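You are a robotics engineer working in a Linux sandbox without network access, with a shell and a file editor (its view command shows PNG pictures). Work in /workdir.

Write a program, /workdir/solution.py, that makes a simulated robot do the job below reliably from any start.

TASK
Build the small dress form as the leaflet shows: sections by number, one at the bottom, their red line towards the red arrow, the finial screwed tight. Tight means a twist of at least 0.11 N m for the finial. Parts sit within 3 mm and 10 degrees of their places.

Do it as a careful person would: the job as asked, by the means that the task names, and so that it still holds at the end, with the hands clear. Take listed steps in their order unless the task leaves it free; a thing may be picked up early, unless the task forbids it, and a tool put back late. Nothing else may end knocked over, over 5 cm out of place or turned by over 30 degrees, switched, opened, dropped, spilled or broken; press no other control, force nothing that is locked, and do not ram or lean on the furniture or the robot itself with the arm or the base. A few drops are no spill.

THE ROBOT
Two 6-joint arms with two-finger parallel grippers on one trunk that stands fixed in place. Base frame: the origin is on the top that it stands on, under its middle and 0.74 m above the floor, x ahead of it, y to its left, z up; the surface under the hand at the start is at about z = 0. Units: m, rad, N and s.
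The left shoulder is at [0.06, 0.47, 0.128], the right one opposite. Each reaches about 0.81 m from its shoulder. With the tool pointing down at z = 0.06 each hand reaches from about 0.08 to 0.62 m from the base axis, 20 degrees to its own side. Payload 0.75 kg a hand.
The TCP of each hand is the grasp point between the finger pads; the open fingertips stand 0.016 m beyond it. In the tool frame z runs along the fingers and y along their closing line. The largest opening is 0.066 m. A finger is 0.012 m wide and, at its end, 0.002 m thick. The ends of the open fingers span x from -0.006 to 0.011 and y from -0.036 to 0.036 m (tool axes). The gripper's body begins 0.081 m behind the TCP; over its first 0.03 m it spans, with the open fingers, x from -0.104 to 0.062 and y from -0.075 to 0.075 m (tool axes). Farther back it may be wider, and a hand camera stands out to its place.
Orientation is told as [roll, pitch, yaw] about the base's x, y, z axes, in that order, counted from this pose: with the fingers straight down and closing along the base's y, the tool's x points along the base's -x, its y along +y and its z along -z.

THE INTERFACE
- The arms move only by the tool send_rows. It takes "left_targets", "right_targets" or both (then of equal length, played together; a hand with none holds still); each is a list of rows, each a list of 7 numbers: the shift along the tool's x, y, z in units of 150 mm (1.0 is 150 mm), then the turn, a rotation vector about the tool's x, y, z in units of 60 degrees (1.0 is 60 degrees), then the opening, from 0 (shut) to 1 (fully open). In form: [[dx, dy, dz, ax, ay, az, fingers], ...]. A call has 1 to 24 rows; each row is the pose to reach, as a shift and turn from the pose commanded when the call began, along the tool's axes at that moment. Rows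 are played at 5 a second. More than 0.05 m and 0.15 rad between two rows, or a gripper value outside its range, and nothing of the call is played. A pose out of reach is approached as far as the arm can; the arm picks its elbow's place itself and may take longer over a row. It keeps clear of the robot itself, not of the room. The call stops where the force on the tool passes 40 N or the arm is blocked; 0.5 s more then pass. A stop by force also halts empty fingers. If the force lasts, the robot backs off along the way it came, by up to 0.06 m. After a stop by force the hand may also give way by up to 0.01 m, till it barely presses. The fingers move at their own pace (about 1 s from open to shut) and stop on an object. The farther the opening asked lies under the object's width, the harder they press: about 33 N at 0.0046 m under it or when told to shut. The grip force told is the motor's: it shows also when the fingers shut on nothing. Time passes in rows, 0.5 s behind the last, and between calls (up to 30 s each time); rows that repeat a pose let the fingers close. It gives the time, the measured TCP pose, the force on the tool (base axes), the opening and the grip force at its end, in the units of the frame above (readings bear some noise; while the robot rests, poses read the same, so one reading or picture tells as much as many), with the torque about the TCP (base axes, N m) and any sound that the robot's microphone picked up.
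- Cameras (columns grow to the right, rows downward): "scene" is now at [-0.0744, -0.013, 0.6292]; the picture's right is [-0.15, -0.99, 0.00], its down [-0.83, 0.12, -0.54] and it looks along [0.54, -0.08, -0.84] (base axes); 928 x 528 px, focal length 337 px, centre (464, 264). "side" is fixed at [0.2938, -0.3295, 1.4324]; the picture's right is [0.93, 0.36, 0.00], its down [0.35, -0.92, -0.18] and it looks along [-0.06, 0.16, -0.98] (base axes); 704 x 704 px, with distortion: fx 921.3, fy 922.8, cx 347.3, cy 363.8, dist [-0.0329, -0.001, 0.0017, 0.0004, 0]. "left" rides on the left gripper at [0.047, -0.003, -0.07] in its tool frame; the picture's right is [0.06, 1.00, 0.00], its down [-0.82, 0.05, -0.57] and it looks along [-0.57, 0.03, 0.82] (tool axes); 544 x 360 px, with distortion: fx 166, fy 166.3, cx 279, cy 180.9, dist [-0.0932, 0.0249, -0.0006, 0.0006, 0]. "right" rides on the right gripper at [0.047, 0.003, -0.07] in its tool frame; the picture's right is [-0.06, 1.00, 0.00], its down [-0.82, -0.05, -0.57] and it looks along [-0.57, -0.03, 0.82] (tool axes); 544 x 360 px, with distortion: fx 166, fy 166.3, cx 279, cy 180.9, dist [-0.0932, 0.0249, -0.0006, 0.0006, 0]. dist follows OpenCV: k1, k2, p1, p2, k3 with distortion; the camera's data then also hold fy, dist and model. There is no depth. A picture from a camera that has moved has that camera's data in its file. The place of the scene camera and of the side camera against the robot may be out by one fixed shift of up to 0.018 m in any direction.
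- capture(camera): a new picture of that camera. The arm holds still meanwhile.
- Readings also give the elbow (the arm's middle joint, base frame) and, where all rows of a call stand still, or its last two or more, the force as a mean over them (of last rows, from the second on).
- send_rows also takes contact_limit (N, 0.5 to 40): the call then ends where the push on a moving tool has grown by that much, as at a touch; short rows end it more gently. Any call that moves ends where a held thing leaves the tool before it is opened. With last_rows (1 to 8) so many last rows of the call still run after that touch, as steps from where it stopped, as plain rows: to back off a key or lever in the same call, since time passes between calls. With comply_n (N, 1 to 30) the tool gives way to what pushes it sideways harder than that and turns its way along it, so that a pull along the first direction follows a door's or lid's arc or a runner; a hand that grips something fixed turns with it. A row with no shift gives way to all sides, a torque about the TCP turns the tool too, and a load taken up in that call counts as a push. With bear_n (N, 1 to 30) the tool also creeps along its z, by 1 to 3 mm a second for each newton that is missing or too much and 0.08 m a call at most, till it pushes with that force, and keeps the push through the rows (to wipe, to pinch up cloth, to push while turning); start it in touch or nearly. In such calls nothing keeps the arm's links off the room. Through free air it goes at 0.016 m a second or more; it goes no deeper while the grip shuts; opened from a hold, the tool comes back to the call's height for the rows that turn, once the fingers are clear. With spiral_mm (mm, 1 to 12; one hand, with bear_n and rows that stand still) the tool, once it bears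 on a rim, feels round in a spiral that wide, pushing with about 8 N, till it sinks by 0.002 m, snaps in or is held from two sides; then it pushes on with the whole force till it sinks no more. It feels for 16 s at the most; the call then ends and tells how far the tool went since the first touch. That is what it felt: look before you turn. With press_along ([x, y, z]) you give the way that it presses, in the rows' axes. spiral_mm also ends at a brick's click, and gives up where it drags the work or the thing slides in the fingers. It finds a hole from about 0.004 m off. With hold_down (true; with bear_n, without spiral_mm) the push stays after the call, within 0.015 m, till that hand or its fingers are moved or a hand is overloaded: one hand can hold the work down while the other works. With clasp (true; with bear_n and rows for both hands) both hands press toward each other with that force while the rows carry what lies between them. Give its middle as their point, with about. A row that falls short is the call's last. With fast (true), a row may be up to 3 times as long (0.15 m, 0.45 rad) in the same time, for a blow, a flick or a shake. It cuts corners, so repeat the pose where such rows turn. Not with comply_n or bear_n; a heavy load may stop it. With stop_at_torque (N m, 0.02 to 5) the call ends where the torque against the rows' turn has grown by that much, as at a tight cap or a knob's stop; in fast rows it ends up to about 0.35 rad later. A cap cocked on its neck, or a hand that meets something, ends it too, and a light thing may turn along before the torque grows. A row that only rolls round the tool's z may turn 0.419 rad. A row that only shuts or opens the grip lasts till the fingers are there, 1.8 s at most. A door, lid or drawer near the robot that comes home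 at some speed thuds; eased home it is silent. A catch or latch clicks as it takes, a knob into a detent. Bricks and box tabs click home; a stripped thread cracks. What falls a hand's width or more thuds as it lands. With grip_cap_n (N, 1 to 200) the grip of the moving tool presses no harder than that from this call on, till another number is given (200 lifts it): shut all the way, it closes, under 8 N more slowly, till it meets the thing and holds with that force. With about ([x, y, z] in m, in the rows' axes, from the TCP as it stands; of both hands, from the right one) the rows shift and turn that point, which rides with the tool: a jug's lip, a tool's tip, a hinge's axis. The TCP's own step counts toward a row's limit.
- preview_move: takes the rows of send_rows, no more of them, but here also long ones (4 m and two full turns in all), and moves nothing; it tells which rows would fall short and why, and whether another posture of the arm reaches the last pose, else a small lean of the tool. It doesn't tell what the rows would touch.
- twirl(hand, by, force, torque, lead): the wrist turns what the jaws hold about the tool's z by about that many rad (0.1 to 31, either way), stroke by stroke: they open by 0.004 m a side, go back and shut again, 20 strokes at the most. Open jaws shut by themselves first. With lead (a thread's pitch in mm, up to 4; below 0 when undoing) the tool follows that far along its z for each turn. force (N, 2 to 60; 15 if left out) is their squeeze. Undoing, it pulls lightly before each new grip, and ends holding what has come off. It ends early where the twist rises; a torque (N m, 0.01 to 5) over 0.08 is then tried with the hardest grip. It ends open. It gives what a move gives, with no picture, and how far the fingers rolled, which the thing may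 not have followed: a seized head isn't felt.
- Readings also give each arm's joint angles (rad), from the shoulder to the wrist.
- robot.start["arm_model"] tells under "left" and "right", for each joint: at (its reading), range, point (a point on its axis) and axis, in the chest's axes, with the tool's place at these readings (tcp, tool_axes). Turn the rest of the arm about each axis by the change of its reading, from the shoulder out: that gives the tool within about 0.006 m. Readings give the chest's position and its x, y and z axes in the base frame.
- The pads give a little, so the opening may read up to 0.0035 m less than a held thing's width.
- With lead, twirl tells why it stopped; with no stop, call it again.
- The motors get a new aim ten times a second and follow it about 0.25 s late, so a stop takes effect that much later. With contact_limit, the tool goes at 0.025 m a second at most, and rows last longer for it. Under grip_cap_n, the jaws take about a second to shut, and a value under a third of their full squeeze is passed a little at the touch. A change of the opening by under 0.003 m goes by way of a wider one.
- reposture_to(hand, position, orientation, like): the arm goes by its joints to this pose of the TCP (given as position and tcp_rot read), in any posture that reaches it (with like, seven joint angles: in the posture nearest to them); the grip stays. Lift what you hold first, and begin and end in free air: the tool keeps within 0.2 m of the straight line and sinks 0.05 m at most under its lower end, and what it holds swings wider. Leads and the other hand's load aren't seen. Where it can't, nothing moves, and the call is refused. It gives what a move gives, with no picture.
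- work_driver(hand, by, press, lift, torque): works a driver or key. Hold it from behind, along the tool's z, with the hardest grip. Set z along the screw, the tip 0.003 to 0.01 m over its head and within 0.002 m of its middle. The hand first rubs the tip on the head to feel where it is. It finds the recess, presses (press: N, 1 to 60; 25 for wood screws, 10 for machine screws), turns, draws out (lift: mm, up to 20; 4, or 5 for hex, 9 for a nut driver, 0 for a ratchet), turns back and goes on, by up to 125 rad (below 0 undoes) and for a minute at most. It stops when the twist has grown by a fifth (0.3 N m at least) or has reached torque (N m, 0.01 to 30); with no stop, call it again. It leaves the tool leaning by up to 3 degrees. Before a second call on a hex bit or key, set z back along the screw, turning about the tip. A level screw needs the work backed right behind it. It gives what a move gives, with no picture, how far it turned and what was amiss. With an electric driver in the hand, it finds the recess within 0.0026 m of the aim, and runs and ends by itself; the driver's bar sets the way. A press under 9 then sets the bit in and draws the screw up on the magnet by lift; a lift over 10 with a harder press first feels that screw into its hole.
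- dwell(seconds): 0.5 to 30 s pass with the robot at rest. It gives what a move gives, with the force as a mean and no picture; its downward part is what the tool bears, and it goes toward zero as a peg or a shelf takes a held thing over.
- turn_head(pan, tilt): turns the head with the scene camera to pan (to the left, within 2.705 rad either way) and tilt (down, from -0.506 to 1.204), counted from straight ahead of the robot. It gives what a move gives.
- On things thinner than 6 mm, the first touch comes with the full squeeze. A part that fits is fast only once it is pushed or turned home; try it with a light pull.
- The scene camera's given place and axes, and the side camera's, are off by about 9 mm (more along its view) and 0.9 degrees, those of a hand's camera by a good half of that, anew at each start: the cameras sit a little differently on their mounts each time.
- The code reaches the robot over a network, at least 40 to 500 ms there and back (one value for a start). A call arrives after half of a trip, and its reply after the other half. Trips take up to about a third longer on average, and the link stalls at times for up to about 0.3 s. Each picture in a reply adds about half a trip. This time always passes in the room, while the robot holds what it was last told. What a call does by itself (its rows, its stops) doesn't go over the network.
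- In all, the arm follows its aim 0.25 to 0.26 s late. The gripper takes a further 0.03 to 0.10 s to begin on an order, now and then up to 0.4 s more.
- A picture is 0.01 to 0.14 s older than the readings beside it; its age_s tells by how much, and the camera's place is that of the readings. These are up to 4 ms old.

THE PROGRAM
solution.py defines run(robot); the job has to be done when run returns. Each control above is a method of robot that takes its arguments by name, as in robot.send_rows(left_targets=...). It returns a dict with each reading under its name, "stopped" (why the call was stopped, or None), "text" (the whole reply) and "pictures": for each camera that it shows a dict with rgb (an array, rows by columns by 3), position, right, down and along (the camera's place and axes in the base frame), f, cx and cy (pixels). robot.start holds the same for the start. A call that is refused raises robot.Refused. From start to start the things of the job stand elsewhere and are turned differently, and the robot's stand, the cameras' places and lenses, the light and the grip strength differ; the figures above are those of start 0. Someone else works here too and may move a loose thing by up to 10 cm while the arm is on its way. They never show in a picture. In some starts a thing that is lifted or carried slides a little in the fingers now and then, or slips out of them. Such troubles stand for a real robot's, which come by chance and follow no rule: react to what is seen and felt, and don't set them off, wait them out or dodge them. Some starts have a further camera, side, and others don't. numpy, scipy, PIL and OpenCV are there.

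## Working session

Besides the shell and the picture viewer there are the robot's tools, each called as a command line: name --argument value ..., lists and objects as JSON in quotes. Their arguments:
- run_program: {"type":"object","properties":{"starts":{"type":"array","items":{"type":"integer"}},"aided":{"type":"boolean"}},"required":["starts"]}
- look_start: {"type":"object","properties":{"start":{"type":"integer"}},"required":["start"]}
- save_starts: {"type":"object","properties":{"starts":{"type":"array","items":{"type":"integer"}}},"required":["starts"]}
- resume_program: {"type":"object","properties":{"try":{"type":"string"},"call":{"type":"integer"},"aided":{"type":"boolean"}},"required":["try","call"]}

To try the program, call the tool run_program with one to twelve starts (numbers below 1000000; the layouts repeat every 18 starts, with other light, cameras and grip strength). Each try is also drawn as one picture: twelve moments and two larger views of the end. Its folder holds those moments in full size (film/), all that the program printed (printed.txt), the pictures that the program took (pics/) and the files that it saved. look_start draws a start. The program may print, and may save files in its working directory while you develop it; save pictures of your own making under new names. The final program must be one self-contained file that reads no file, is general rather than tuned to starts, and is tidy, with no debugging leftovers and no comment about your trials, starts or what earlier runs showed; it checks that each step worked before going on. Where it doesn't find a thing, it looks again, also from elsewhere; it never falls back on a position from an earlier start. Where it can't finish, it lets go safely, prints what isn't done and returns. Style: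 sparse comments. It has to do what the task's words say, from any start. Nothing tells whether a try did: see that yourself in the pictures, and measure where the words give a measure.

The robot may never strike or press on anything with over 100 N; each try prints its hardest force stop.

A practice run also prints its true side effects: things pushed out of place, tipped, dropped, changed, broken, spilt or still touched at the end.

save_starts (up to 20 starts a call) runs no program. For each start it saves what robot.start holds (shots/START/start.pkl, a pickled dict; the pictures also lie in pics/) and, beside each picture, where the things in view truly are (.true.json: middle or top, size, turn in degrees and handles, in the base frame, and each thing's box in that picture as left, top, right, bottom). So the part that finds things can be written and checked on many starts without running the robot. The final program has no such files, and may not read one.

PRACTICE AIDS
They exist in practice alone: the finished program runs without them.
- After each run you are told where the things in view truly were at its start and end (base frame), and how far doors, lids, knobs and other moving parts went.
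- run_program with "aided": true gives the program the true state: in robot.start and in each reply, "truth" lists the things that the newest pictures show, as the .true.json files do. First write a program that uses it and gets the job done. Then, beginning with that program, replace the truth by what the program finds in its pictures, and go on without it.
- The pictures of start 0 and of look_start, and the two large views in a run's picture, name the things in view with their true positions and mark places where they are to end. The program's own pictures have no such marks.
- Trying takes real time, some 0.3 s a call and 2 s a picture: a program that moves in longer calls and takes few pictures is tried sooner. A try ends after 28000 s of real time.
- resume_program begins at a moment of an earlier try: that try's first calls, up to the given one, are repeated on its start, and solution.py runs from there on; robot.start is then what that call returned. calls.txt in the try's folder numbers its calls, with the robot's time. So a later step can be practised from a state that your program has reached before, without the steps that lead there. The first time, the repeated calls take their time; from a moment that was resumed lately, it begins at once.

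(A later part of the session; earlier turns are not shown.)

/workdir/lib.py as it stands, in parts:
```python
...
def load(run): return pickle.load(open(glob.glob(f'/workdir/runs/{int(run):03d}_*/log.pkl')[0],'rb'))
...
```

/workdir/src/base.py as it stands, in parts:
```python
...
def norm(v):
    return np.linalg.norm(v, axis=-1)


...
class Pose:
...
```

View /workdir/v/a.png

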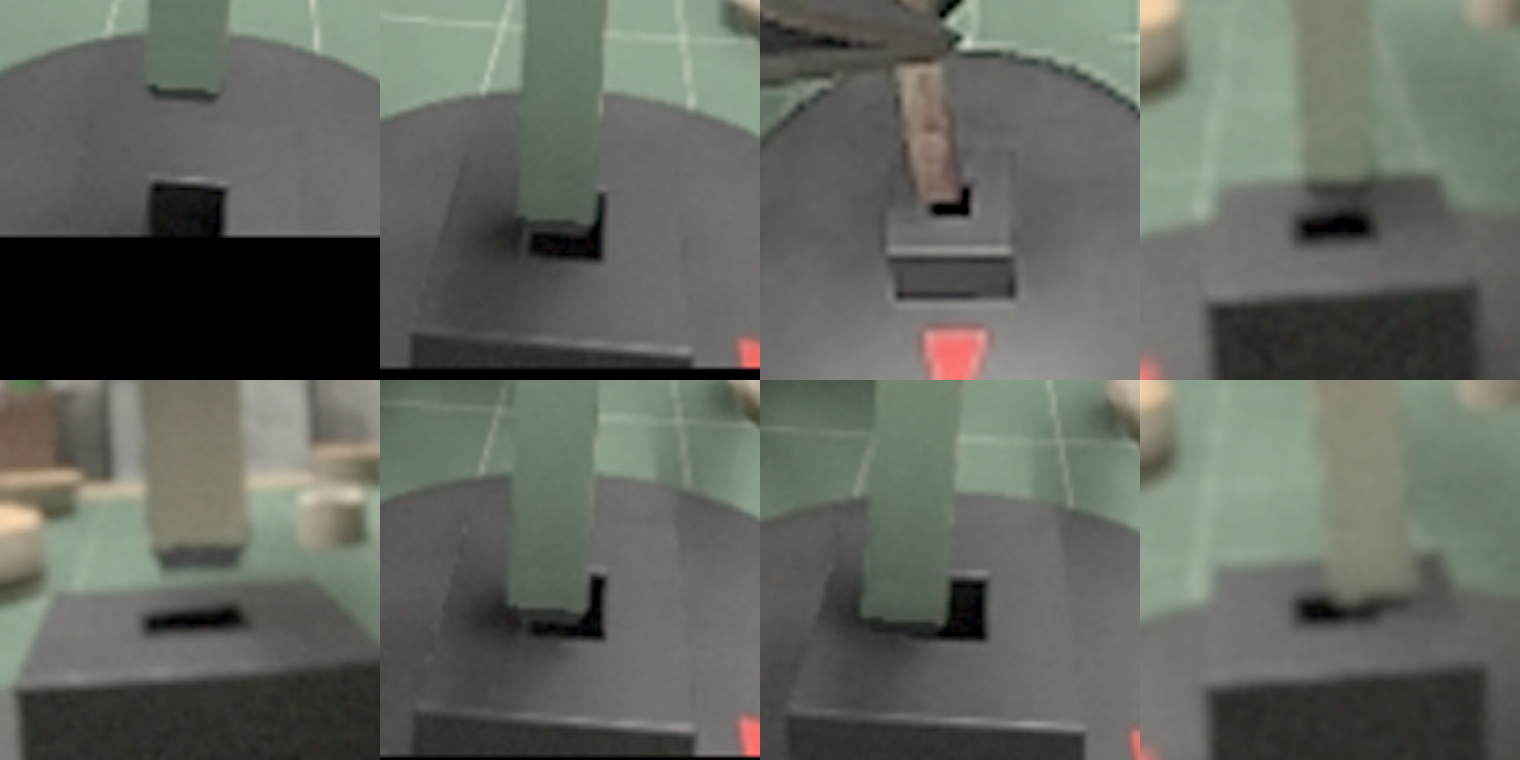

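```bash
cd /workdir && ls && cat build.py && cat lib.py && wc -l src/*.py
```

```text
all.txt
build.py
fit4.pkl
geo.py
lib.py
mont.py
pics
runs
shots
solution.py
src
start0
t1.py
t2.py
t3.py
t4.py
t5.py
v
import sys,re
# build.py [final] files...
args=sys.argv[1:]; final=args[0]=='final'
if final: args=args[1:]
txt='\n\n'.join(open(f'src/{a}.py').read().strip('\n')+'\n' for a in args)
if final: txt=''.join(l for l in txt.splitlines(True) if not l.rstrip().endswith('#D'))
import os
open(os.environ.get('OUT','solution.py'),'w').write(txt)
compile(txt,'s','exec')
import pickle,glob,json,os,sys
for _f in os.environ.get('SRC','base dbg arm').split(): exec(compile(open(f'/workdir/src/{_f}.py').read(),f'/workdir/src/{_f}.py','exec'))
np.set_printoptions(precision=2,suppress=True,linewidth=200)
class Fake:
    def __init__(s,n=0): s.start=pickle.load(open(f'/workdir/shots/{n}/start.pkl','rb'))
def load(run): return pickle.load(open(glob.glob(f'/workdir/runs/{int(run):03d}_*/log.pkl')[0],'rb'))
def view_of(d):
    v=View(dict(rgb=cv2.imdecode(d['png'],1),right=X,down=Y,along=Z,position=Z,f=d['focal'][0],fy=d['focal'][1],cx=d['centre'][0]+.5,cy=d['centre'][1]+.5,dist=d['dist']),d['gains'])
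    v.pose=Pose(*d['pose']); v.d=d; v.name=d['name']; TRUTH.clear(); TRUTH.update(d['truth'])
    if 'hidden' in d: v.hidden=cv2.imdecode(d['hidden'],0)>0
    return v
def save(n,a):
    a=np.clip(a,0,255).astype(np.uint8); cv2.imwrite('/workdir/v/'+n+'.png',np.ascontiguousarray(a[...,::-1]) if a.ndim==3 else a)
def tile(ims,cols):
    ims=[a if a.ndim==3 else np.dstack([a]*3) for a in ims]
    H=max(a.shape[0] for a in ims);W=max(a.shape[1] for a in ims)
    ims=[np.pad(a,((0,H-a.shape[0]),(0,W-a.shape[1]),(0,0))) for a in ims]
    while len(ims)%cols: ims.append(ims[0]*0)
    return np.vstack([np.hstack(ims[i:i+cols]) for i in range(0,len(ims),cols)])
def plane(v,P,ext,res,ticks=0.01):
    a,b=np.meshgrid(np.arange(ext[0],ext[1],res),np.arange(ext[3],ext[2],-res))
    uv=v.project(P(np.stack([a,b,a*0],-1))).astype(np.float32)
    im=np.clip(cv2.remap(v.rgb,uv[...,0],uv[...,1],cv2.INTER_CUBIC),0,255)
    if ticks:
        m=(np.abs(wrap(a,ticks))<res*.99)&(np.abs(wrap(b,ticks))<res*.99); im[m]=[0,255,255]
        im[(np.abs(a)<res*2)&(np.abs(b)<res*2)]=[255,0,0]
    return im
def crop(v,p,r,size=380,gamma=1,pts=None):
    u=v.project(np.array(p,float)); k=size/(2*r)
    im=cv2.warpAffine(v.rgb,np.array([[k,0,size/2-k*u[0]],[0,k,size/2-k*u[1]]]),(size,size),flags=cv2.INTER_CUBIC)
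    im=(np.clip(im,0,255)/255)**gamma*255
    if pts is not None:
        for q in (v.project(pts)-u)*k+size/2:
            if np.abs(q).max()<5000: cv2.circle(im,(int(round(q[0])),int(round(q[1]))),1,(255,0,255),-1)
    return np.ascontiguousarray(im[::-1,::-1]) if v.name!='scene' else im
  170 src/arm.py
  224 src/base.py
   46 src/dbg.py
   28 src/x0.py
   12 src/x1.py
  480 total
```

```bash
cd /workdir && cat src/base.py
```

```text
"""Builds the dress form: pole, spacer, sections one to seven, neck piece, finial.

All places are in the board's frame: origin on the table under the board's middle, x ahead, z up.
The grid on the board calibrates the cameras and, through them, the arms.
"""
import itertools

import cv2
import numpy as np
from scipy import ndimage
from scipy.spatial.transform import Rotation

X, Y, Z = np.eye(3)
DEG = np.pi / 180
DOWN = np.diag([-1.0, 1.0, -1.0])
MAT = 0.009
BOARD = np.array([0.14, 0.43])
GRID = 0.05
MAT_COLOUR = np.array([96.0, 120.0, 97.0])


class Trouble(Exception):
    """A step did not work."""


def rot(vector):
    return Rotation.from_rotvec(vector).as_matrix()


def rotvec(matrix):
    return Rotation.from_matrix(matrix).as_rotvec()


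def norm(v):
    return np.linalg.norm(v, axis=-1)


def unit(v):
    return v / np.maximum(norm(v), 1e-12)[..., None]


def dot(a, b):
    return (a * b).sum(-1)


def wrap(value, period=2 * np.pi):
    return (value + period / 2) % period - period / 2


class Pose:
    def __init__(self, p=(0, 0, 0), R=np.eye(3)):
        self.p, self.R = np.array(p, float), np.array(R, float)

    def __matmul__(self, other):
        return Pose(self(other.p), self.R @ other.R)

    def __call__(self, points):
        return np.asarray(points) @ self.R.T + self.p

    def __add__(self, step):
        """Shifted by three numbers, and turned about its own origin by three more."""
        return Pose(self.p + step[:3], rot(step[3:]) @ self.R if len(step) > 3 else self.R)

    def __sub__(self, other):
        return np.r_[self.p - other.p, rotvec(self.R @ other.R.T)]

    @property
    def inv(self):
        return Pose(-self.p @ self.R, self.R.T)

    @property
    def yaw(self):
        return np.arctan2(self.R[1, 0], self.R[0, 0])

    @property
    def tilt(self):
        return np.arccos(np.clip(self.R[2, 2], -1, 1))


def upright(p, yaw=0.0):
    return Pose(p, rot(Z * yaw))


def tool(p, heading, lean=0.0):
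    """A hand pose whose fingers point down, swung towards the heading by the lean."""
    return Pose(p, rot(Z * heading) @ rot(-Y * lean) @ DOWN)


class View:
    """A picture with its camera; the colours are balanced on the green mat."""

    def __init__(self, picture, gains=1.0):
        self.raw = np.asarray(picture['rgb'])[..., :3].astype(np.float32)
        smooth = cv2.GaussianBlur(self.raw, (0, 0), 1.0)
        green = (np.log(smooth + 8) @ [-1.2, 2, -0.8] > 0.33) & (smooth[..., 1] > 25)
        self.green = cv2.morphologyEx(green.astype(np.uint8), cv2.MORPH_CLOSE, np.ones((5, 5), np.uint8))
        self.gains = MAT_COLOUR / np.median(smooth[green], axis=0) if green.sum() > 12000 else gains
        self.rgb = (self.raw * self.gains).astype(np.float32)
        axes = np.array([picture['right'], picture['down'], picture['along']]).T
        self.told = Pose(picture['position'], rot(rotvec(axes)))
        self.pose = self.told
        self.focal = np.array([picture['f'], picture.get('fy', picture['f'])])
        self.centre = np.array([picture['cx'], picture['cy']]) - 0.5
        self.dist = np.array(picture.get('dist', np.zeros(5)), float)
        self.hidden = np.zeros(self.rgb.shape[:2], bool)

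    def distortion(self, x, y):
        k1, k2, p1, p2, k3 = self.dist
        r = np.minimum(x * x + y * y, 6)
        return (1 + r * (k1 + r * (k2 + r * k3)),
                2 * p1 * x * y + p2 * (r + 2 * x * x), p1 * (r + 2 * y * y) + 2 * p2 * x * y)

    def project(self, points):
        q = (points - self.pose.p) @ self.pose.R
        depth = np.maximum(q[..., 2], 0.1 * norm(q) + 1e-9)
        x, y = q[..., 0] / depth, q[..., 1] / depth
        gain, dx, dy = self.distortion(x, y)
        return np.stack([x * gain + dx, y * gain + dy], -1) * self.focal + self.centre

    def rays(self, pixels):
        """Directions in the camera's axes."""
        u, v = np.moveaxis((pixels - self.centre) / self.focal, -1, 0)
        x, y = u, v
        for _ in range(24):
            gain, dx, dy = self.distortion(x, y)
            x, y = (x + (u - dx) / gain) / 2, (y + (v - dy) / gain) / 2
        return np.stack([x, y, np.ones_like(x)], -1)

    def on_level(self, pixels, height):
        rays = self.rays(np.asarray(pixels, float)) @ self.pose.R.T
        return self.pose.p + rays * ((height - self.pose.p[2]) / np.minimum(rays[..., 2], -1e-3))[..., None]


def grid_points(view):
    """Rays to the mat's lines, the axis that each line fixes, metres per pixel across it, and a weight."""
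    mat = cv2.erode(view.green, np.ones((7, 7), np.uint8), borderValue=0)
    gy, gx = np.gradient(cv2.GaussianBlur(np.log(view.rgb.mean(2) + 10), (0, 0), 1.1))
    (xy, xx), yy = np.gradient(gx), np.gradient(gy, axis=0)
    curve = np.hypot((xx - yy) / 2, xy) - (xx + yy) / 2
    on = (mat > 0) & (curve > 0.008)
    angle = 0.5 * np.arctan2(2 * xy[on], (xx - yy)[on]) + np.pi / 2
    across = np.c_[np.cos(angle), np.sin(angle)]
    offset = across * (0.8 * dot(np.c_[gx[on], gy[on]], across) / curve[on])[:, None]
    pixels = np.argwhere(on)[:, ::-1] + offset
    places = view.on_level(pixels, MAT)
    along = np.abs(view.on_level(pixels + across[:, ::-1] * [1, -1], MAT) - places)[:, :2]
    axis = along.argmin(1)
    scale = np.abs(view.on_level(pixels + across, MAT) - places)[np.arange(len(axis)), axis] + 1e-5
    keep = ((np.abs(offset).max(1, initial=0) < 0.52) & (along.min(1, initial=1) < 0.4 * scale) & (scale < 0.004)
            & (norm(places - view.pose.p) < max(0.5, 1.5 * view.pose.p[2])))
    return view.rays(pixels[keep]), axis[keep], scale[keep], np.minimum(curve[on][keep] / 0.02, 1)


def fit_grid(view, search=0.0):
    """The camera's pose from the mat's grid, with its information matrix, or None."""
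    rays, axis, scale, weight = grid_points(view)
    if min(np.sum(axis == 0), np.sum(axis == 1)) < 30:
        return None
    origin = np.array([GRID / 2, 0])
    index = np.arange(len(axis))

    def refine(pose):
        for width in (5, 4, 3, 2, 1.5, 1, 1, 0.7, 0.7):
            way = rays @ pose.R.T
            way = way * ((MAT - pose.p[2]) / np.minimum(way[:, 2], -1e-3))[:, None]
            miss = wrap((pose.p + way)[index, axis] - origin[axis], GRID) / scale
            normal = np.eye(3)[axis] - np.outer(way[index, axis] / way[:, 2], Z)
            slope = np.c_[normal, np.cross(way, normal)] / scale[:, None]
            trust = weight / (1 + (miss / width) ** 2) ** 2
            information = slope.T @ (slope * trust[:, None])
            pose = pose + np.linalg.solve(information + np.diag([1e4] * 3 + [1e2] * 3), -slope.T @ (trust * miss))
        return weight[np.abs(miss) < 0.8].sum() / weight.sum(), pose, information

    starts = [view.pose]
    if search:
        some = np.argsort(scale)[:len(axis) * 4 // 5:max(1, len(axis) // 400)]
        turns = rot(list(itertools.product(np.arange(-search, search + 1e-6, 2 * DEG), repeat=3))) @ view.pose.R
        way = np.einsum('kij,nj->kni', turns, rays[some])
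        run = np.where(axis[some] == 0, way[..., 0], way[..., 1]) / np.maximum(-way[..., 2], 1e-3)
        found = []
        for rise in np.linspace(-0.016, 0.016, 5):
            place = run * (view.pose.p[2] + rise - MAT) + (view.pose.p[:2] - origin)[axis[some]]
            phase = (np.exp(2j * np.pi / GRID * place) * weight[some]) @ np.eye(2)[axis[some]]
            strength = np.abs(phase).sum(1)
            for k in np.argsort(-strength)[:2]:
                shift = np.r_[-np.angle(phase[k]) * GRID / (2 * np.pi), rise]
                found.append((strength[k], Pose(view.pose.p + shift, turns[k])))
        starts += [pose for _, pose in sorted(found, key=lambda f: -f[0])[:4]]
    share, pose, information = max(map(refine, starts), key=lambda f: f[0])
    pose.p[:2] = view.pose.p[:2] + wrap(pose.p[:2] - view.pose.p[:2], GRID)
    return (pose, information) if share > 0.65 else None


def fit_board(view):
    """As fit_grid, for a camera that may be out by a whole square: the board's outline settles which."""
    fit = fit_grid(view, 8 * DEG)
    if fit is None:
        return None
    guess, view.pose = view.pose, fit[0]
    lit = view.rgb[::3, ::3].max(2) > 60
    places = view.on_level(np.argwhere(lit)[:, ::-1] * 3, MAT)[:, :2]
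    green = view.green[::3, ::3][lit] > 0

    def misfit(shift):
        inside = (np.abs(places + shift[:2]) < BOARD).all(1)
        return np.sum(inside != green) + 4 * (norm(fit[0].p + shift - guess.p) / 0.02) ** 2

    shifts = [np.array([i, j, 0]) * GRID for i in (-1, 0, 1) for j in (-1, 0, 1)]
    return fit[0] + min(shifts, key=misfit), fit[1]


def find_board(view):
    """The rough pose of the robot's base in the board's frame, or None."""
    green = cv2.morphologyEx(view.green, cv2.MORPH_OPEN, np.ones((5, 5), np.uint8))
    labels, count = ndimage.label(cv2.dilate(green, np.ones((25, 25), np.uint8)))
    found = []
    for k in range(1, count + 1):
        places = view.on_level(np.argwhere((labels == k) & (green > 0))[::3, ::-1], MAT)[:, :2]
        middle, size, angle = cv2.minAreaRect(places.astype(np.float32))
        if size[0] > size[1]:
            size, angle = size[::-1], angle + 90
        found.append((norm(np.array(size) - 2 * BOARD), upright([*middle, 0], wrap(angle * DEG, np.pi)).inv))
    error, base = min(found, key=lambda f: f[0], default=(1, None))
    return base if error < 0.12 else None
```

```bash
cd /workdir && cat src/arm.py src/dbg.py src/x0.py src/x1.py t5.py
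```

```text
OPEN = 0.066
DEAD_BAND = np.array([2.5, 9, 7, 3.5, 3.5, 4]) / 1000


class Arm:
    """One arm: its kinematics, its calibration against the board, and its moves."""

    def __init__(self, robot, name, base):
        self.robot, self.name, self.base = robot, name, base
        self.side = 1 if name == 'left' else -1
        model = robot.start['arm_model'][name]
        shoulder, elbow, wrist, tcp = np.array([model['point'][k] for k in (1, 3, 5)] + [model['tcp']])
        self.shoulder = base(shoulder + robot.start['chest position'])
        self.lengths = norm(elbow - shoulder), norm(wrist - elbow), norm(tcp - wrist)
        self.limits = np.array(model['range'])[[0, 1, 3, 4, 5, 6]]
        outward = unit((wrist - shoulder) * [1, 1, 0])
        self.crook = np.arctan2((elbow - shoulder) @ outward, (elbow - shoulder)[2]) - model['at'][1]
        self.take(robot.start)
        self.aim, self.lead = self.read, np.zeros(6)
        self.opening = 1.0
        self.mount = self.read.inv @ base @ View(robot.start['pictures'][name]).told
        self.evidence = np.eye(self.sensitivity(self.read, self.read.p).shape[1])
        self.moments = np.zeros(len(self.evidence))
        self.errors = np.zeros(len(self.evidence))
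        self.local = self.read.p, np.zeros(6)
        self.gains = 1.0

    def take(self, reply):
        get = lambda key: np.array(reply[f'{self.name}_{key}'], float)
        self.read = self.base @ Pose(get('position'), Rotation.from_euler('xyz', get('tcp_rot')).as_matrix() @ DOWN)
        self.force, self.torque, self.gap = get('force'), get('torque'), float(get('finger_gap'))
        self.reply = reply

    def chain(self, q):
        """Elbow, wrist, TCP, the forearm's axes and the tool's axes, for one or many joint sets."""
        q = np.asarray(q)
        upper = Rotation.from_euler('ZY', np.stack([q[..., 0], q[..., 1] + self.crook], -1))
        fore = Rotation.from_euler('ZY', np.stack([q[..., 0], q[..., 1] + q[..., 2]], -1))
        hand = fore * Rotation.from_euler('ZYZ', q[..., 3:])
        elbow = self.shoulder + upper.apply(Z * self.lengths[0])
        wrist = elbow + fore.apply(Z * self.lengths[1])
        return elbow, wrist, wrist + hand.apply(Z * self.lengths[2]), fore.as_matrix(), hand.as_matrix()

    def joints(self, pose):
        a, b, c = self.lengths
        way = pose.p - c * pose.R[:, 2] - self.shoulder
        bend = np.arccos(np.clip((way @ way - a * a - b * b) / (2 * a * b), -1, 1))
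        rise = np.arctan2(norm(way[:2]), way[2]) - np.arctan2(b * np.sin(bend), a + b * np.cos(bend))
        heading = np.arctan2(way[1], way[0])
        m = (rot(Z * heading) @ rot(Y * (rise + bend))).T @ pose.R
        return np.array([heading, rise - self.crook, bend + self.crook, np.arctan2(m[1, 2], m[0, 2]),
                         np.arccos(np.clip(m[2, 2], -1, 1)), np.arctan2(m[2, 1], -m[2, 0])])

    def slack(self, pose):
        """How far the joints stay from their ends and from straight, in radians, at a true pose."""
        q = self.joints(self.reading_for(pose))
        return min((q - self.limits[:, 0]).min(), (self.limits[:, 1] - q).min(), q[2] - self.crook - 0.25, q[4] - 0.2)

    def axes(self, q):
        elbow, wrist, _, fore, hand = self.chain(q)
        bend = fore @ rot(Z * q[3])[:, 1]
        return (np.array([self.shoulder, self.shoulder, elbow, wrist, wrist, wrist]),
                np.array([Z, fore[:, 1], fore[:, 1], fore[:, 2], bend, hand[:, 2]]))

    def sensitivity(self, read, point):
        """How the camera's mount, the base, joint offsets and sag each shift and turn a point of the hand."""
        at, axes = self.axes(self.joints(read))
        jacobian = np.c_[np.cross(axes, point - at), axes].T
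        masses = (at[2], 0.9, 2), (at[3], 0.6, 3), ((at[3] + read.p) / 2, 0.7, 5)
        load = sum(dot(np.cross(c - at, -9.8 * m * Z), axes) * (np.arange(6) < n) for c, m, n in masses)
        return np.c_[np.kron(np.diag([0.004, 0.007]), read.R), np.eye(6)[:, :3] * [0.02, 0.02, 0.0005],
                     0.035 * jacobian, 0.004 * (jacobian * load)[:, 1:5]]

    def true_for(self, read):
        place, rest = self.local
        near = np.exp(-(norm(read.p - place) / 0.15) ** 2)
        return read + (self.sensitivity(read, read.p)[:, 6:] @ self.errors[6:] + near * rest)

    def reading_for(self, pose):
        read = pose
        for _ in range(2):
            read = read + (pose - self.true_for(read))
        return read

    @property
    def pose(self):
        return self.true_for(self.read)

    @property
    def eye(self):
        """The camera in the tool's frame."""
        return self.mount + self.errors[:6] * np.repeat([0.004, 0.007], 3)

    def look(self, picture=None, search=2 * DEG):
        """A view from the hand; where it shows the grid, the calibration learns from it."""
        view = View(picture or self.robot.capture(camera=self.name)['pictures'][self.name], self.gains)
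        self.gains = view.gains
        self.read = self.base @ view.told @ self.mount.inv
        self.local = self.read.p, np.zeros(6)
        view.pose = self.pose @ self.eye
        fit = fit_grid(view, search) if self.moments.any() else fit_board(view)
        view.fitted = fit is not None and (search > 2 * DEG or norm(fit[0].p - view.pose.p) < 0.015)
        if view.fitted:
            blur = np.linalg.inv(fit[1] + np.eye(6))
            play = np.diag([0.0007] * 3 + [0.003] * 3) ** 2
            slope = self.sensitivity(self.read, (self.read @ self.mount).p)
            weighted = slope.T @ np.linalg.inv(blur + play)
            surprise = fit[0] - self.pose @ self.eye
            self.moments += weighted @ (surprise + slope @ self.errors)
            self.evidence += weighted @ slope
            self.errors = np.linalg.solve(self.evidence, self.moments)
            rest = play @ np.linalg.solve(blur + play, fit[0] - self.pose @ self.eye)
            self.local = self.read.p, (self.pose @ self.eye + rest) @ self.eye.inv - self.pose
            note(self.name, 'look', fmt(surprise), 'rest', fmt(rest))  #D
        view.pose = self.pose @ self.eye
        keep_view(self.name, view, self, fit)  #D
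        return view

    def send(self, aims, **options):
        """Plays commanded poses; False where the robot stopped early."""
        for first in range(0, len(aims), 24):
            batch = aims[first:first + 24]
            steps = [self.aim.inv @ aim for aim in batch]
            rows = [[*map(float, np.r_[s.p / 0.15, rotvec(s.R) / (60 * DEG)]), self.opening] for s in steps]
            self.take(self.robot.send_rows(**{f'{self.name}_targets': rows}, **options))
            self.aim = batch[-1]
            keep_move(self, options)  #D
            astray = norm(self.aim.p - self.read.p) > 0.025 or 'out of reach' in self.reply['text']
            if self.reply['stopped'] or astray or 'bear_n' in options:
                self.aim, self.lead = self.read, np.zeros(6)
                return False
        return True

    def follow(self, path, rest=0, **options):
        """Moves through joint sets, the aim leading each joint by its friction's dead band."""
        at = self.joints(self.read)
        offset = wrap(self.joints(self.aim) - at) - self.lead
        aims = []
        for q in path:
            moves = np.abs(q - at) > 0.0009
            self.lead = np.where(moves, np.sign(q - at) * DEAD_BAND, self.lead)
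            at = np.where(moves, q, at)
            aims.append(at + offset + self.lead)
        _, _, places, _, axes = self.chain(aims + aims[-1:] * rest)
        return self.send(list(map(Pose, places, axes)), **options)

    def line(self, pose, speed=0.15, **options):
        step = self.reading_for(pose) - self.read
        count = int(max(norm(step[:3]) / (0.2 * speed), norm(step[3:]) / 0.1)) + 1
        return self.follow([self.joints(self.read + step * (k + 1) / count) for k in range(count)], **options)

    def settle(self, pose, within=0.0008, speed=0.15):
        for _ in range(4):
            if not self.line(pose, speed):
                return False
            note(self.name, '  settle', fmt(self.pose - pose))  #D
            if norm((pose - self.pose) * [1, 1, 0.5, 0.04, 0.04, 0.04]) < within:
                break
        return True

    def sweep(self, route):
        q = np.vstack([np.linspace(a, b, 400) for a, b in zip(route, route[1:])])
        _, _, places, _, axes = self.chain(q)
        turns = norm(rotvec(axes[1:] @ axes[:-1].transpose(0, 2, 1)))
        cost = np.r_[0, np.cumsum(np.maximum(norm(np.diff(places, axis=0)) / 0.03, turns / 0.1))]
        return self.follow(q[np.searchsorted(cost, np.linspace(0, cost[-1], int(cost[-1]) + 2)[1:] - 1e-9)])

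    def grip(self, width, **options):
        self.opening = float(np.clip(width / OPEN, 0, 1))
        self.send([self.aim] * 2, **options)
import pickle, time
LOG = {'views': [], 'moves': []}
TRUTH = {}
CLOCK = [0, 0]
def fmt(d):
    d = np.asarray(d, float)
    return '[' + ' '.join('%.1f' % x for x in d[:3] * 1e3) + (' | ' + ' '.join('%.1f' % x for x in d[3:] / DEG) if len(d) > 3 else '') + ']'
def fp(p):
    return 'None' if p is None else fmt(p.p) + ' yaw %.1f tilt %.1f' % (p.yaw / DEG, p.tilt / DEG)
def note(*a):
    print('%4d %5.0fs v%d' % (CLOCK[1], CLOCK[0], len(LOG['views'])), *a)
def truth(name):
    k = [n for n in TRUTH if name in n]
    if not k: return None
    t = TRUTH[k[0]]; b = TRUTH['dress form kit board']
    W = upright([*b['centre'][:2], 0], (b['yaw'] + 90) * DEG).inv
    P = W @ upright(t['centre'], t['yaw'] * DEG); P.t = t['tilt']
    return P
def ft(name):
    t = truth(name)
    return '' if t is None else '(true %s yaw %.0f tilt %d)' % (fmt(t.p), t.yaw / DEG, t.t)
class Spy:
    def __init__(s, robot):
        s.r = robot; s.start = robot.start; s.Refused = robot.Refused; s.see(robot.start)
    def see(s, r):
        for t in r.get('truth') or []: TRUTH[t['name']] = t
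        if 'clock' in r: CLOCK[0] = r['clock']
    def __getattr__(s, n):
        def f(**k):
            CLOCK[1] += 1
            r = getattr(s.r, n)(**k); s.see(r)
            extra = [l for l in r['text'].split('\n') if not l.startswith(('clock', 'left_', 'right_', 'chest', 'head', 'taken', 'left joints', 'right joints'))]
            if extra: note('   >>', n, {a: b for a, b in k.items() if 'targets' not in a}, ' / '.join(extra))
            return r
        return f
def keep_view(name, view, arm=None, fit=None):
    d = dict(name=name, call=CLOCK[1], png=cv2.imencode('.png', view.raw.astype(np.uint8))[1], pose=(view.pose.p, view.pose.R), focal=view.focal, centre=view.centre, dist=view.dist, gains=view.gains, truth=dict(TRUTH),
             fit=fit and (fit[0].p, fit[0].R, fit[1]))
    if arm: d.update(read=(arm.read.p, arm.read.R), aim=(arm.aim.p, arm.aim.R), tcp=(arm.pose.p, arm.pose.R), eye=(arm.eye.p, arm.eye.R), mount=(arm.mount.p, arm.mount.R), gap=arm.gap, force=arm.force, torque=arm.torque, base=(arm.base.p, arm.base.R))
    LOG['views'].append(d)
def keep_move(arm, options):
    LOG['moves'].append(dict(name=arm.name, call=CLOCK[1], t=CLOCK[0], read=(arm.read.p, arm.read.R), aim=(arm.aim.p, arm.aim.R), q=arm.joints(arm.read), qa=arm.joints(arm.aim), force=arm.force, torque=arm.torque, gap=arm.gap, options=options))
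def state(arm, *a):
    note(arm.name, *a, 'at', fmt(arm.pose.p), 'lag', fmt(arm.read - arm.aim), 'F', arm.force, 'T', arm.torque, 'gap %.1f' % (arm.gap * 1e3))
def dump():
    pickle.dump(LOG, open('log.pkl', 'wb'))
def setup(robot):
    robot.turn_head(pan=0.0, tilt=1.0)
    v = View(robot.capture(camera='scene')['pictures']['scene'])
    base = find_board(v); v.pose = base @ v.told; v.pose = fit_board(v)[0]; keep_view('scene', v)
    arms = [Arm(robot, n, base) for n in ('left', 'right')]
    for a in arms:
        a.look(robot.start['pictures'][a.name], search=6 * DEG)
    return v.pose, arms
def go(a, pose): a.sweep([a.joints(a.read), a.joints(a.reading_for(pose))])
def settle(a, pose, n=4):
    for _ in range(n):
        e = pose - a.pose
        if norm(e[:3]) < 0.0007: break
        a.shift(e)
    state(a, 'settled', fmt(pose - a.pose))
def calib(a):
    s = a.side
    for p, h, l in (((-0.05, 0.32, 0.2), 0, 0), ((-0.03, 0.3, 0.12), 190, 0), ((-0.03, 0.3, 0.12), -70, 0), ((-0.07, 0.2, 0.12), 90, 45), ((-0.09, 0.03, 0.12), 90, 0), ((-0.07, 0.05, 0.27), 90, 30), ((-0.05, 0.32, 0.15), 90, 0)):
        go(a, tool(np.array(p) * [1, s, 1], -s * h * DEG, l * DEG)); a.look(search=6 * DEG)
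    note('errors', a.errors.round(2), 'mount sd', np.sqrt(np.diag(np.linalg.inv(a.evidence)))[:3] * 4)
def scene(robot, pose):
    v = View(robot.capture(camera='scene')['pictures']['scene']); v.pose = pose
    f = fit_grid(v)
    if f: v.pose = f[0]
    keep_view('scene', v); return v
def run(robot):
    try: main(Spy(robot))
    finally: dump()
def main(robot):
    for n in ('left', 'right'):
        a = Arm(robot, n, Pose())
        go(a, tool((0.28, 0.32 * a.side, 0.25), 0))
        go(a, tool((0.25, 0.06 * a.side, 0.14), -a.side * 90 * DEG, 56 * DEG))
        q0 = a.joints(a.aim); r0 = a.joints(a.read); out = []
        sg = np.array([1, 1, -1, 1, 1, 1])
        seq = [0, -30] + list(range(-27, 16, 3)) + [15, 15] + list(range(12, -28, -3)) + [-27, 10, 10, -20, -20, 0, 0, 20, 20, 0, 0]
        for c in seq:
            _, _, p, _, R = a.chain(q0 + sg * c / 1000)
            a.send([Pose(p, R)]); out.append([c, *((a.joints(a.read) - r0) * sg * 1e3)])
        LOG[n] = np.array(out)
from lib import *
ims=[]
for r in (8,9,10):
  for n in ('left','right'):
    D=load(r)[n]
    for j in range(6):
        im=np.full((170,250,3),255,np.uint8)
        for g in range(-30,31,10): cv2.line(im,(0,85-int(g*2.5)),(250,85-int(g*2.5)),(225,225,225))
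        for col,c in ((0,(150,150,150)),(j+1,(255,0,0))):
            P=np.c_[np.arange(len(D))*5.6,85-D[:,col]*2.5].astype(np.int32); cv2.polylines(im,[P],False,c)
            for p in P: cv2.circle(im,tuple(map(int,p)),1,c,-1)
        ims.append(im)
save('a',tile(ims,6))
```

```bash
cd /workdir && sed -i "s|^def load(run).*|def load(run,start='*'): return pickle.load(open(glob.glob(f'/workdir/runs/{int(run):03d}_start{start}/log.pkl')[0],'rb'))|" lib.py && sed -i 's/for r in (8,9,10)/for r in (8,3,22)/; s/load(r)\[n\]/load(8,r)[n]/' t5.py && python3 t5.py && ls runs
```

```text
002_start7
003_start7
004_start2
006_start8
007_start8
008_start22
008_start3
008_start8
```

View /workdir/v/a.png

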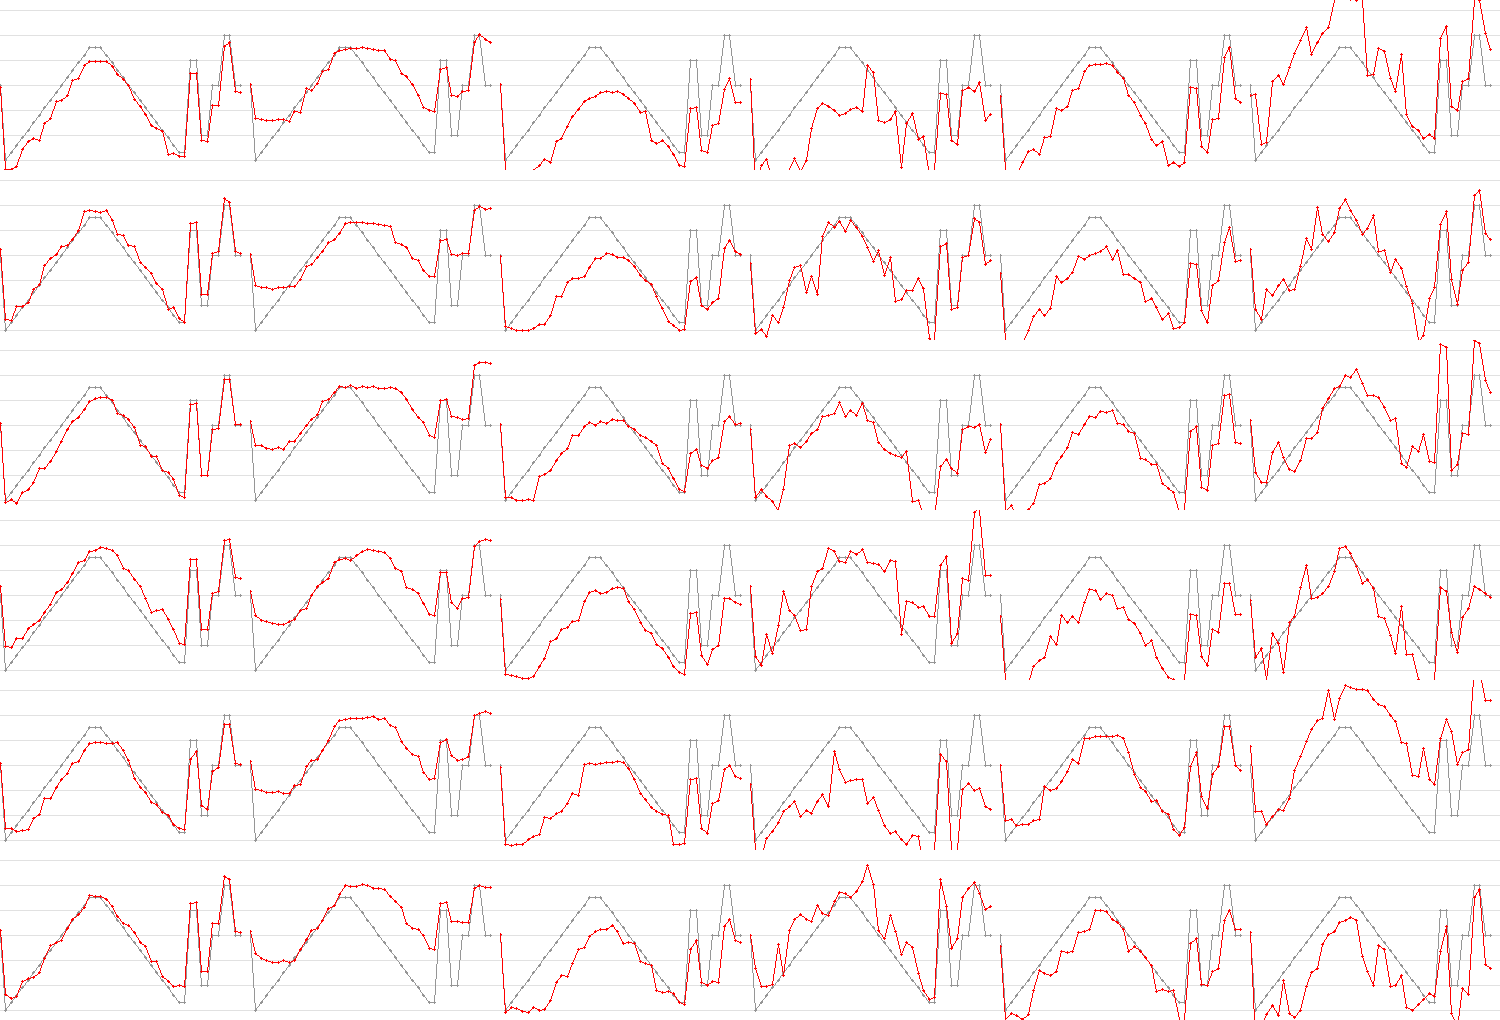

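```bash
cd /workdir && cat start0/pics/000_left.json; cat > t5.py <<'E'
from lib import *
L=load(7)
M=L['moves']
for v in L['views']:
    if 'read' not in v: continue
    m=[m for m in M if m['name']==v['name'] and m['call']<=v['call']]
    if not m: continue
    d=Pose(*v['read'])-Pose(*m[-1]['read'])
    print(v['name'],v['call']-m[-1]['call'],d[:3]*1e3,d[3:]*1e3)
L=load(8,8)
for a,b in zip(L['moves'][:46],L['moves'][1:]):
    d=Pose(*b['read'])-Pose(*a['read']);e=Pose(*b['aim'])-Pose(*a['aim'])
    if norm(e)<1e-5: print('still',d*1e3)
print(L['moves'][5]['q'])
E
python3 t5.py; head -c 1500 runs/008_start8/calls.txt
```

```text
{"position": [0.2732, 0.1432, 0.2912], "right": [-0.054, 0.9984, 0.0127], "down": [0.8223, 0.0373, 0.5679], "along": [0.5665, 0.0411, -0.823], "f": 166.0, "cx": 279.0, "cy": 180.9, "fy": 166.3, "dist": [-0.0932, 0.0249, -0.0006, 0.0006, 0], "model": "radial", "age_s": 0.025}left 1 [ 0.04  0.84 -0.45] [2.23 0.83 1.14]
left 1 [ 0.13  0.23 -0.31] [-1.42  2.74  1.23]
left 1 [0.48 0.13 0.18] [-0.08  0.59  2.04]
left 1 [0.38 1.27 0.16] [ 0.6  -1.27  1.8 ]
left 1 [0.29 0.53 0.34] [ 0.65 -1.01  0.58]
left 1 [-0.41  0.91 -0.03] [1.19 0.85 0.56]
left 1 [-0.49  1.42 -0.23] [ 3.8   0.69 -0.13]
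right 1 [ 0.03 -0.39  0.02] [ 0.56 -1.44  0.08]
right 1 [-1.33  0.78 -0.09] [2.01 2.16 0.44]
right 1 [-0.65  0.    0.03] [ 1.11 -1.28 -2.07]
right 1 [0.16 0.71 0.56] [ 3.14 -1.68 -2.16]
right 1 [0.29 1.28 0.32] [ 0.71 -3.86  1.05]
right 1 [-0.2   0.61  0.33] [4.98 0.76 0.39]
right 1 [-0.45  0.62 -0.4 ] [ 0.94 -0.34  2.55]
left 1 [ 0.15  1.62 -0.38] [ 1.29  0.78 -0.16]
left 1 [ 0.21  1.19 -0.27] [0.73 0.24 1.12]
left 1 [ 0.32  1.33 -0.35] [0.47 0.35 0.34]
left 1 [-0.22  1.56 -0.13] [ 1.96  0.56 -1.22]
left 1 [ 1.22  1.18 -0.41] [ 0.83 -2.54  7.5 ]
left 1 [-0.15  1.41 -0.19] [-0.24  1.69  0.6 ]
right 1 [0.37 1.11 0.45] [ 4.83  1.35 -4.75]
right 1 [0.6  1.52 0.72] [ 5.04  0.66 -1.21]
left 1 [-0.12  1.61 -0.45] [2.01 0.66 0.14]
right 3 [-1.   -0.23 -0.05] [-1.99 -0.69  6.48]
left 1 [-0.05  1.63 -0.28] [1.12 1.96 1.16]
right 6 [-0.91  0.59  0.56] [-0.66 -1.11  8.02]
left 1 [ 0.1   1.59 -0.41] [0.81 0.53 0.1 ]
left 1 [ 0.08  1.68 -0.24] [0.56 1.28 0.71]
still [ 0.5   0.   -0.3   2.   -0.57  3.82]
still [ 0.1 -0.1  0.1  0.   0.   0. ]
still [ 0.2 -0.3  0.2  0.   0.   0. ]
still [-0.5   0.    0.1  -0.09  1.14 -1.64]
still [ 0.1  -0.2  -0.1  -0.05 -3.45 -2.09]
still [ 0.2   0.1   0.   -0.05  1.15  3.37]
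still [ 0.1  -0.2   0.1  -0.   -1.73 -1.55]
still [ 0.7 -0.5  0.  -0.   0.  -3. ]
still [-0.1   0.1   0.1   0.99  2.32  2.74]
[-0.94  0.01  2.21 -1.45  0.5   1.78]
1 1.3 s send_rows
2 6.4 s send_rows
3 7.4 s send_rows
4 8.4 s send_rows
5 9.4 s send_rows
6 10.5 s send_rows
7 11.5 s send_rows
8 12.5 s send_rows
9 13.6 s send_rows
10 14.6 s send_rows
11 15.6 s send_rows
12 16.6 s send_rows
13 17.6 s send_rows
14 18.8 s send_rows
15 19.8 s send_rows
16 20.8 s send_rows
17 21.8 s send_rows
18 22.9 s send_rows
19 24.0 s send_rows
20 25.0 s send_rows
21 26.0 s send_rows
22 27.1 s send_rows
23 28.1 s send_rows
24 29.1 s send_rows
25 30.1 s send_rows
26 31.1 s send_rows
27 32.2 s send_rows
28 33.2 s send_rows
29 34.2 s send_rows
30 35.2 s send_rows
31 36.3 s send_rows
32 37.3 s send_rows
33 38.3 s send_rows
34 39.4 s send_rows
35 40.4 s send_rows
36 41.4 s send_rows
37 42.5 s send_rows
38 43.5 s send_rows
39 44.5 s send_rows
40 45.5 s send_rows
41 46.6 s send_rows
42 47.6 s send_rows
43 48.6 s send_rows
44 49.6 s send_rows
45 50.7 s send_rows
46 51.7 s send_rows
47 53.9 s send_rows
48 59.0 s send_rows
49 60.0 s send_rows
50 61.0 s send_rows
51 62.0 s send_rows
52 63.1 s send_rows
53 64.1 s send_rows
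54 65.1 s send_rows
55 66.3 s send_rows
56 67.3 s send_rows
57 68.3 s send_rows
58 69.3 s send_rows
59 70.5 s send_rows
60 71.5 s send_rows
61 72.5 s send_rows
62 73.5 s send_rows
63 74.6 s send_rows
64 75.6 s send_rows
65 76.6 s send_rows
66 77.7 s send_rows
67 78.7 s send_rows
68 79.8 s send_rows
69 81.0 s send_rows
70 82.0 s send_rows
71 83.0 s send_rows
72 84.1 s send_rows
73 85.1 s send_rows
74 86.2 s send_rows
75 87.3 s send_rows
76 88.4 s send
```

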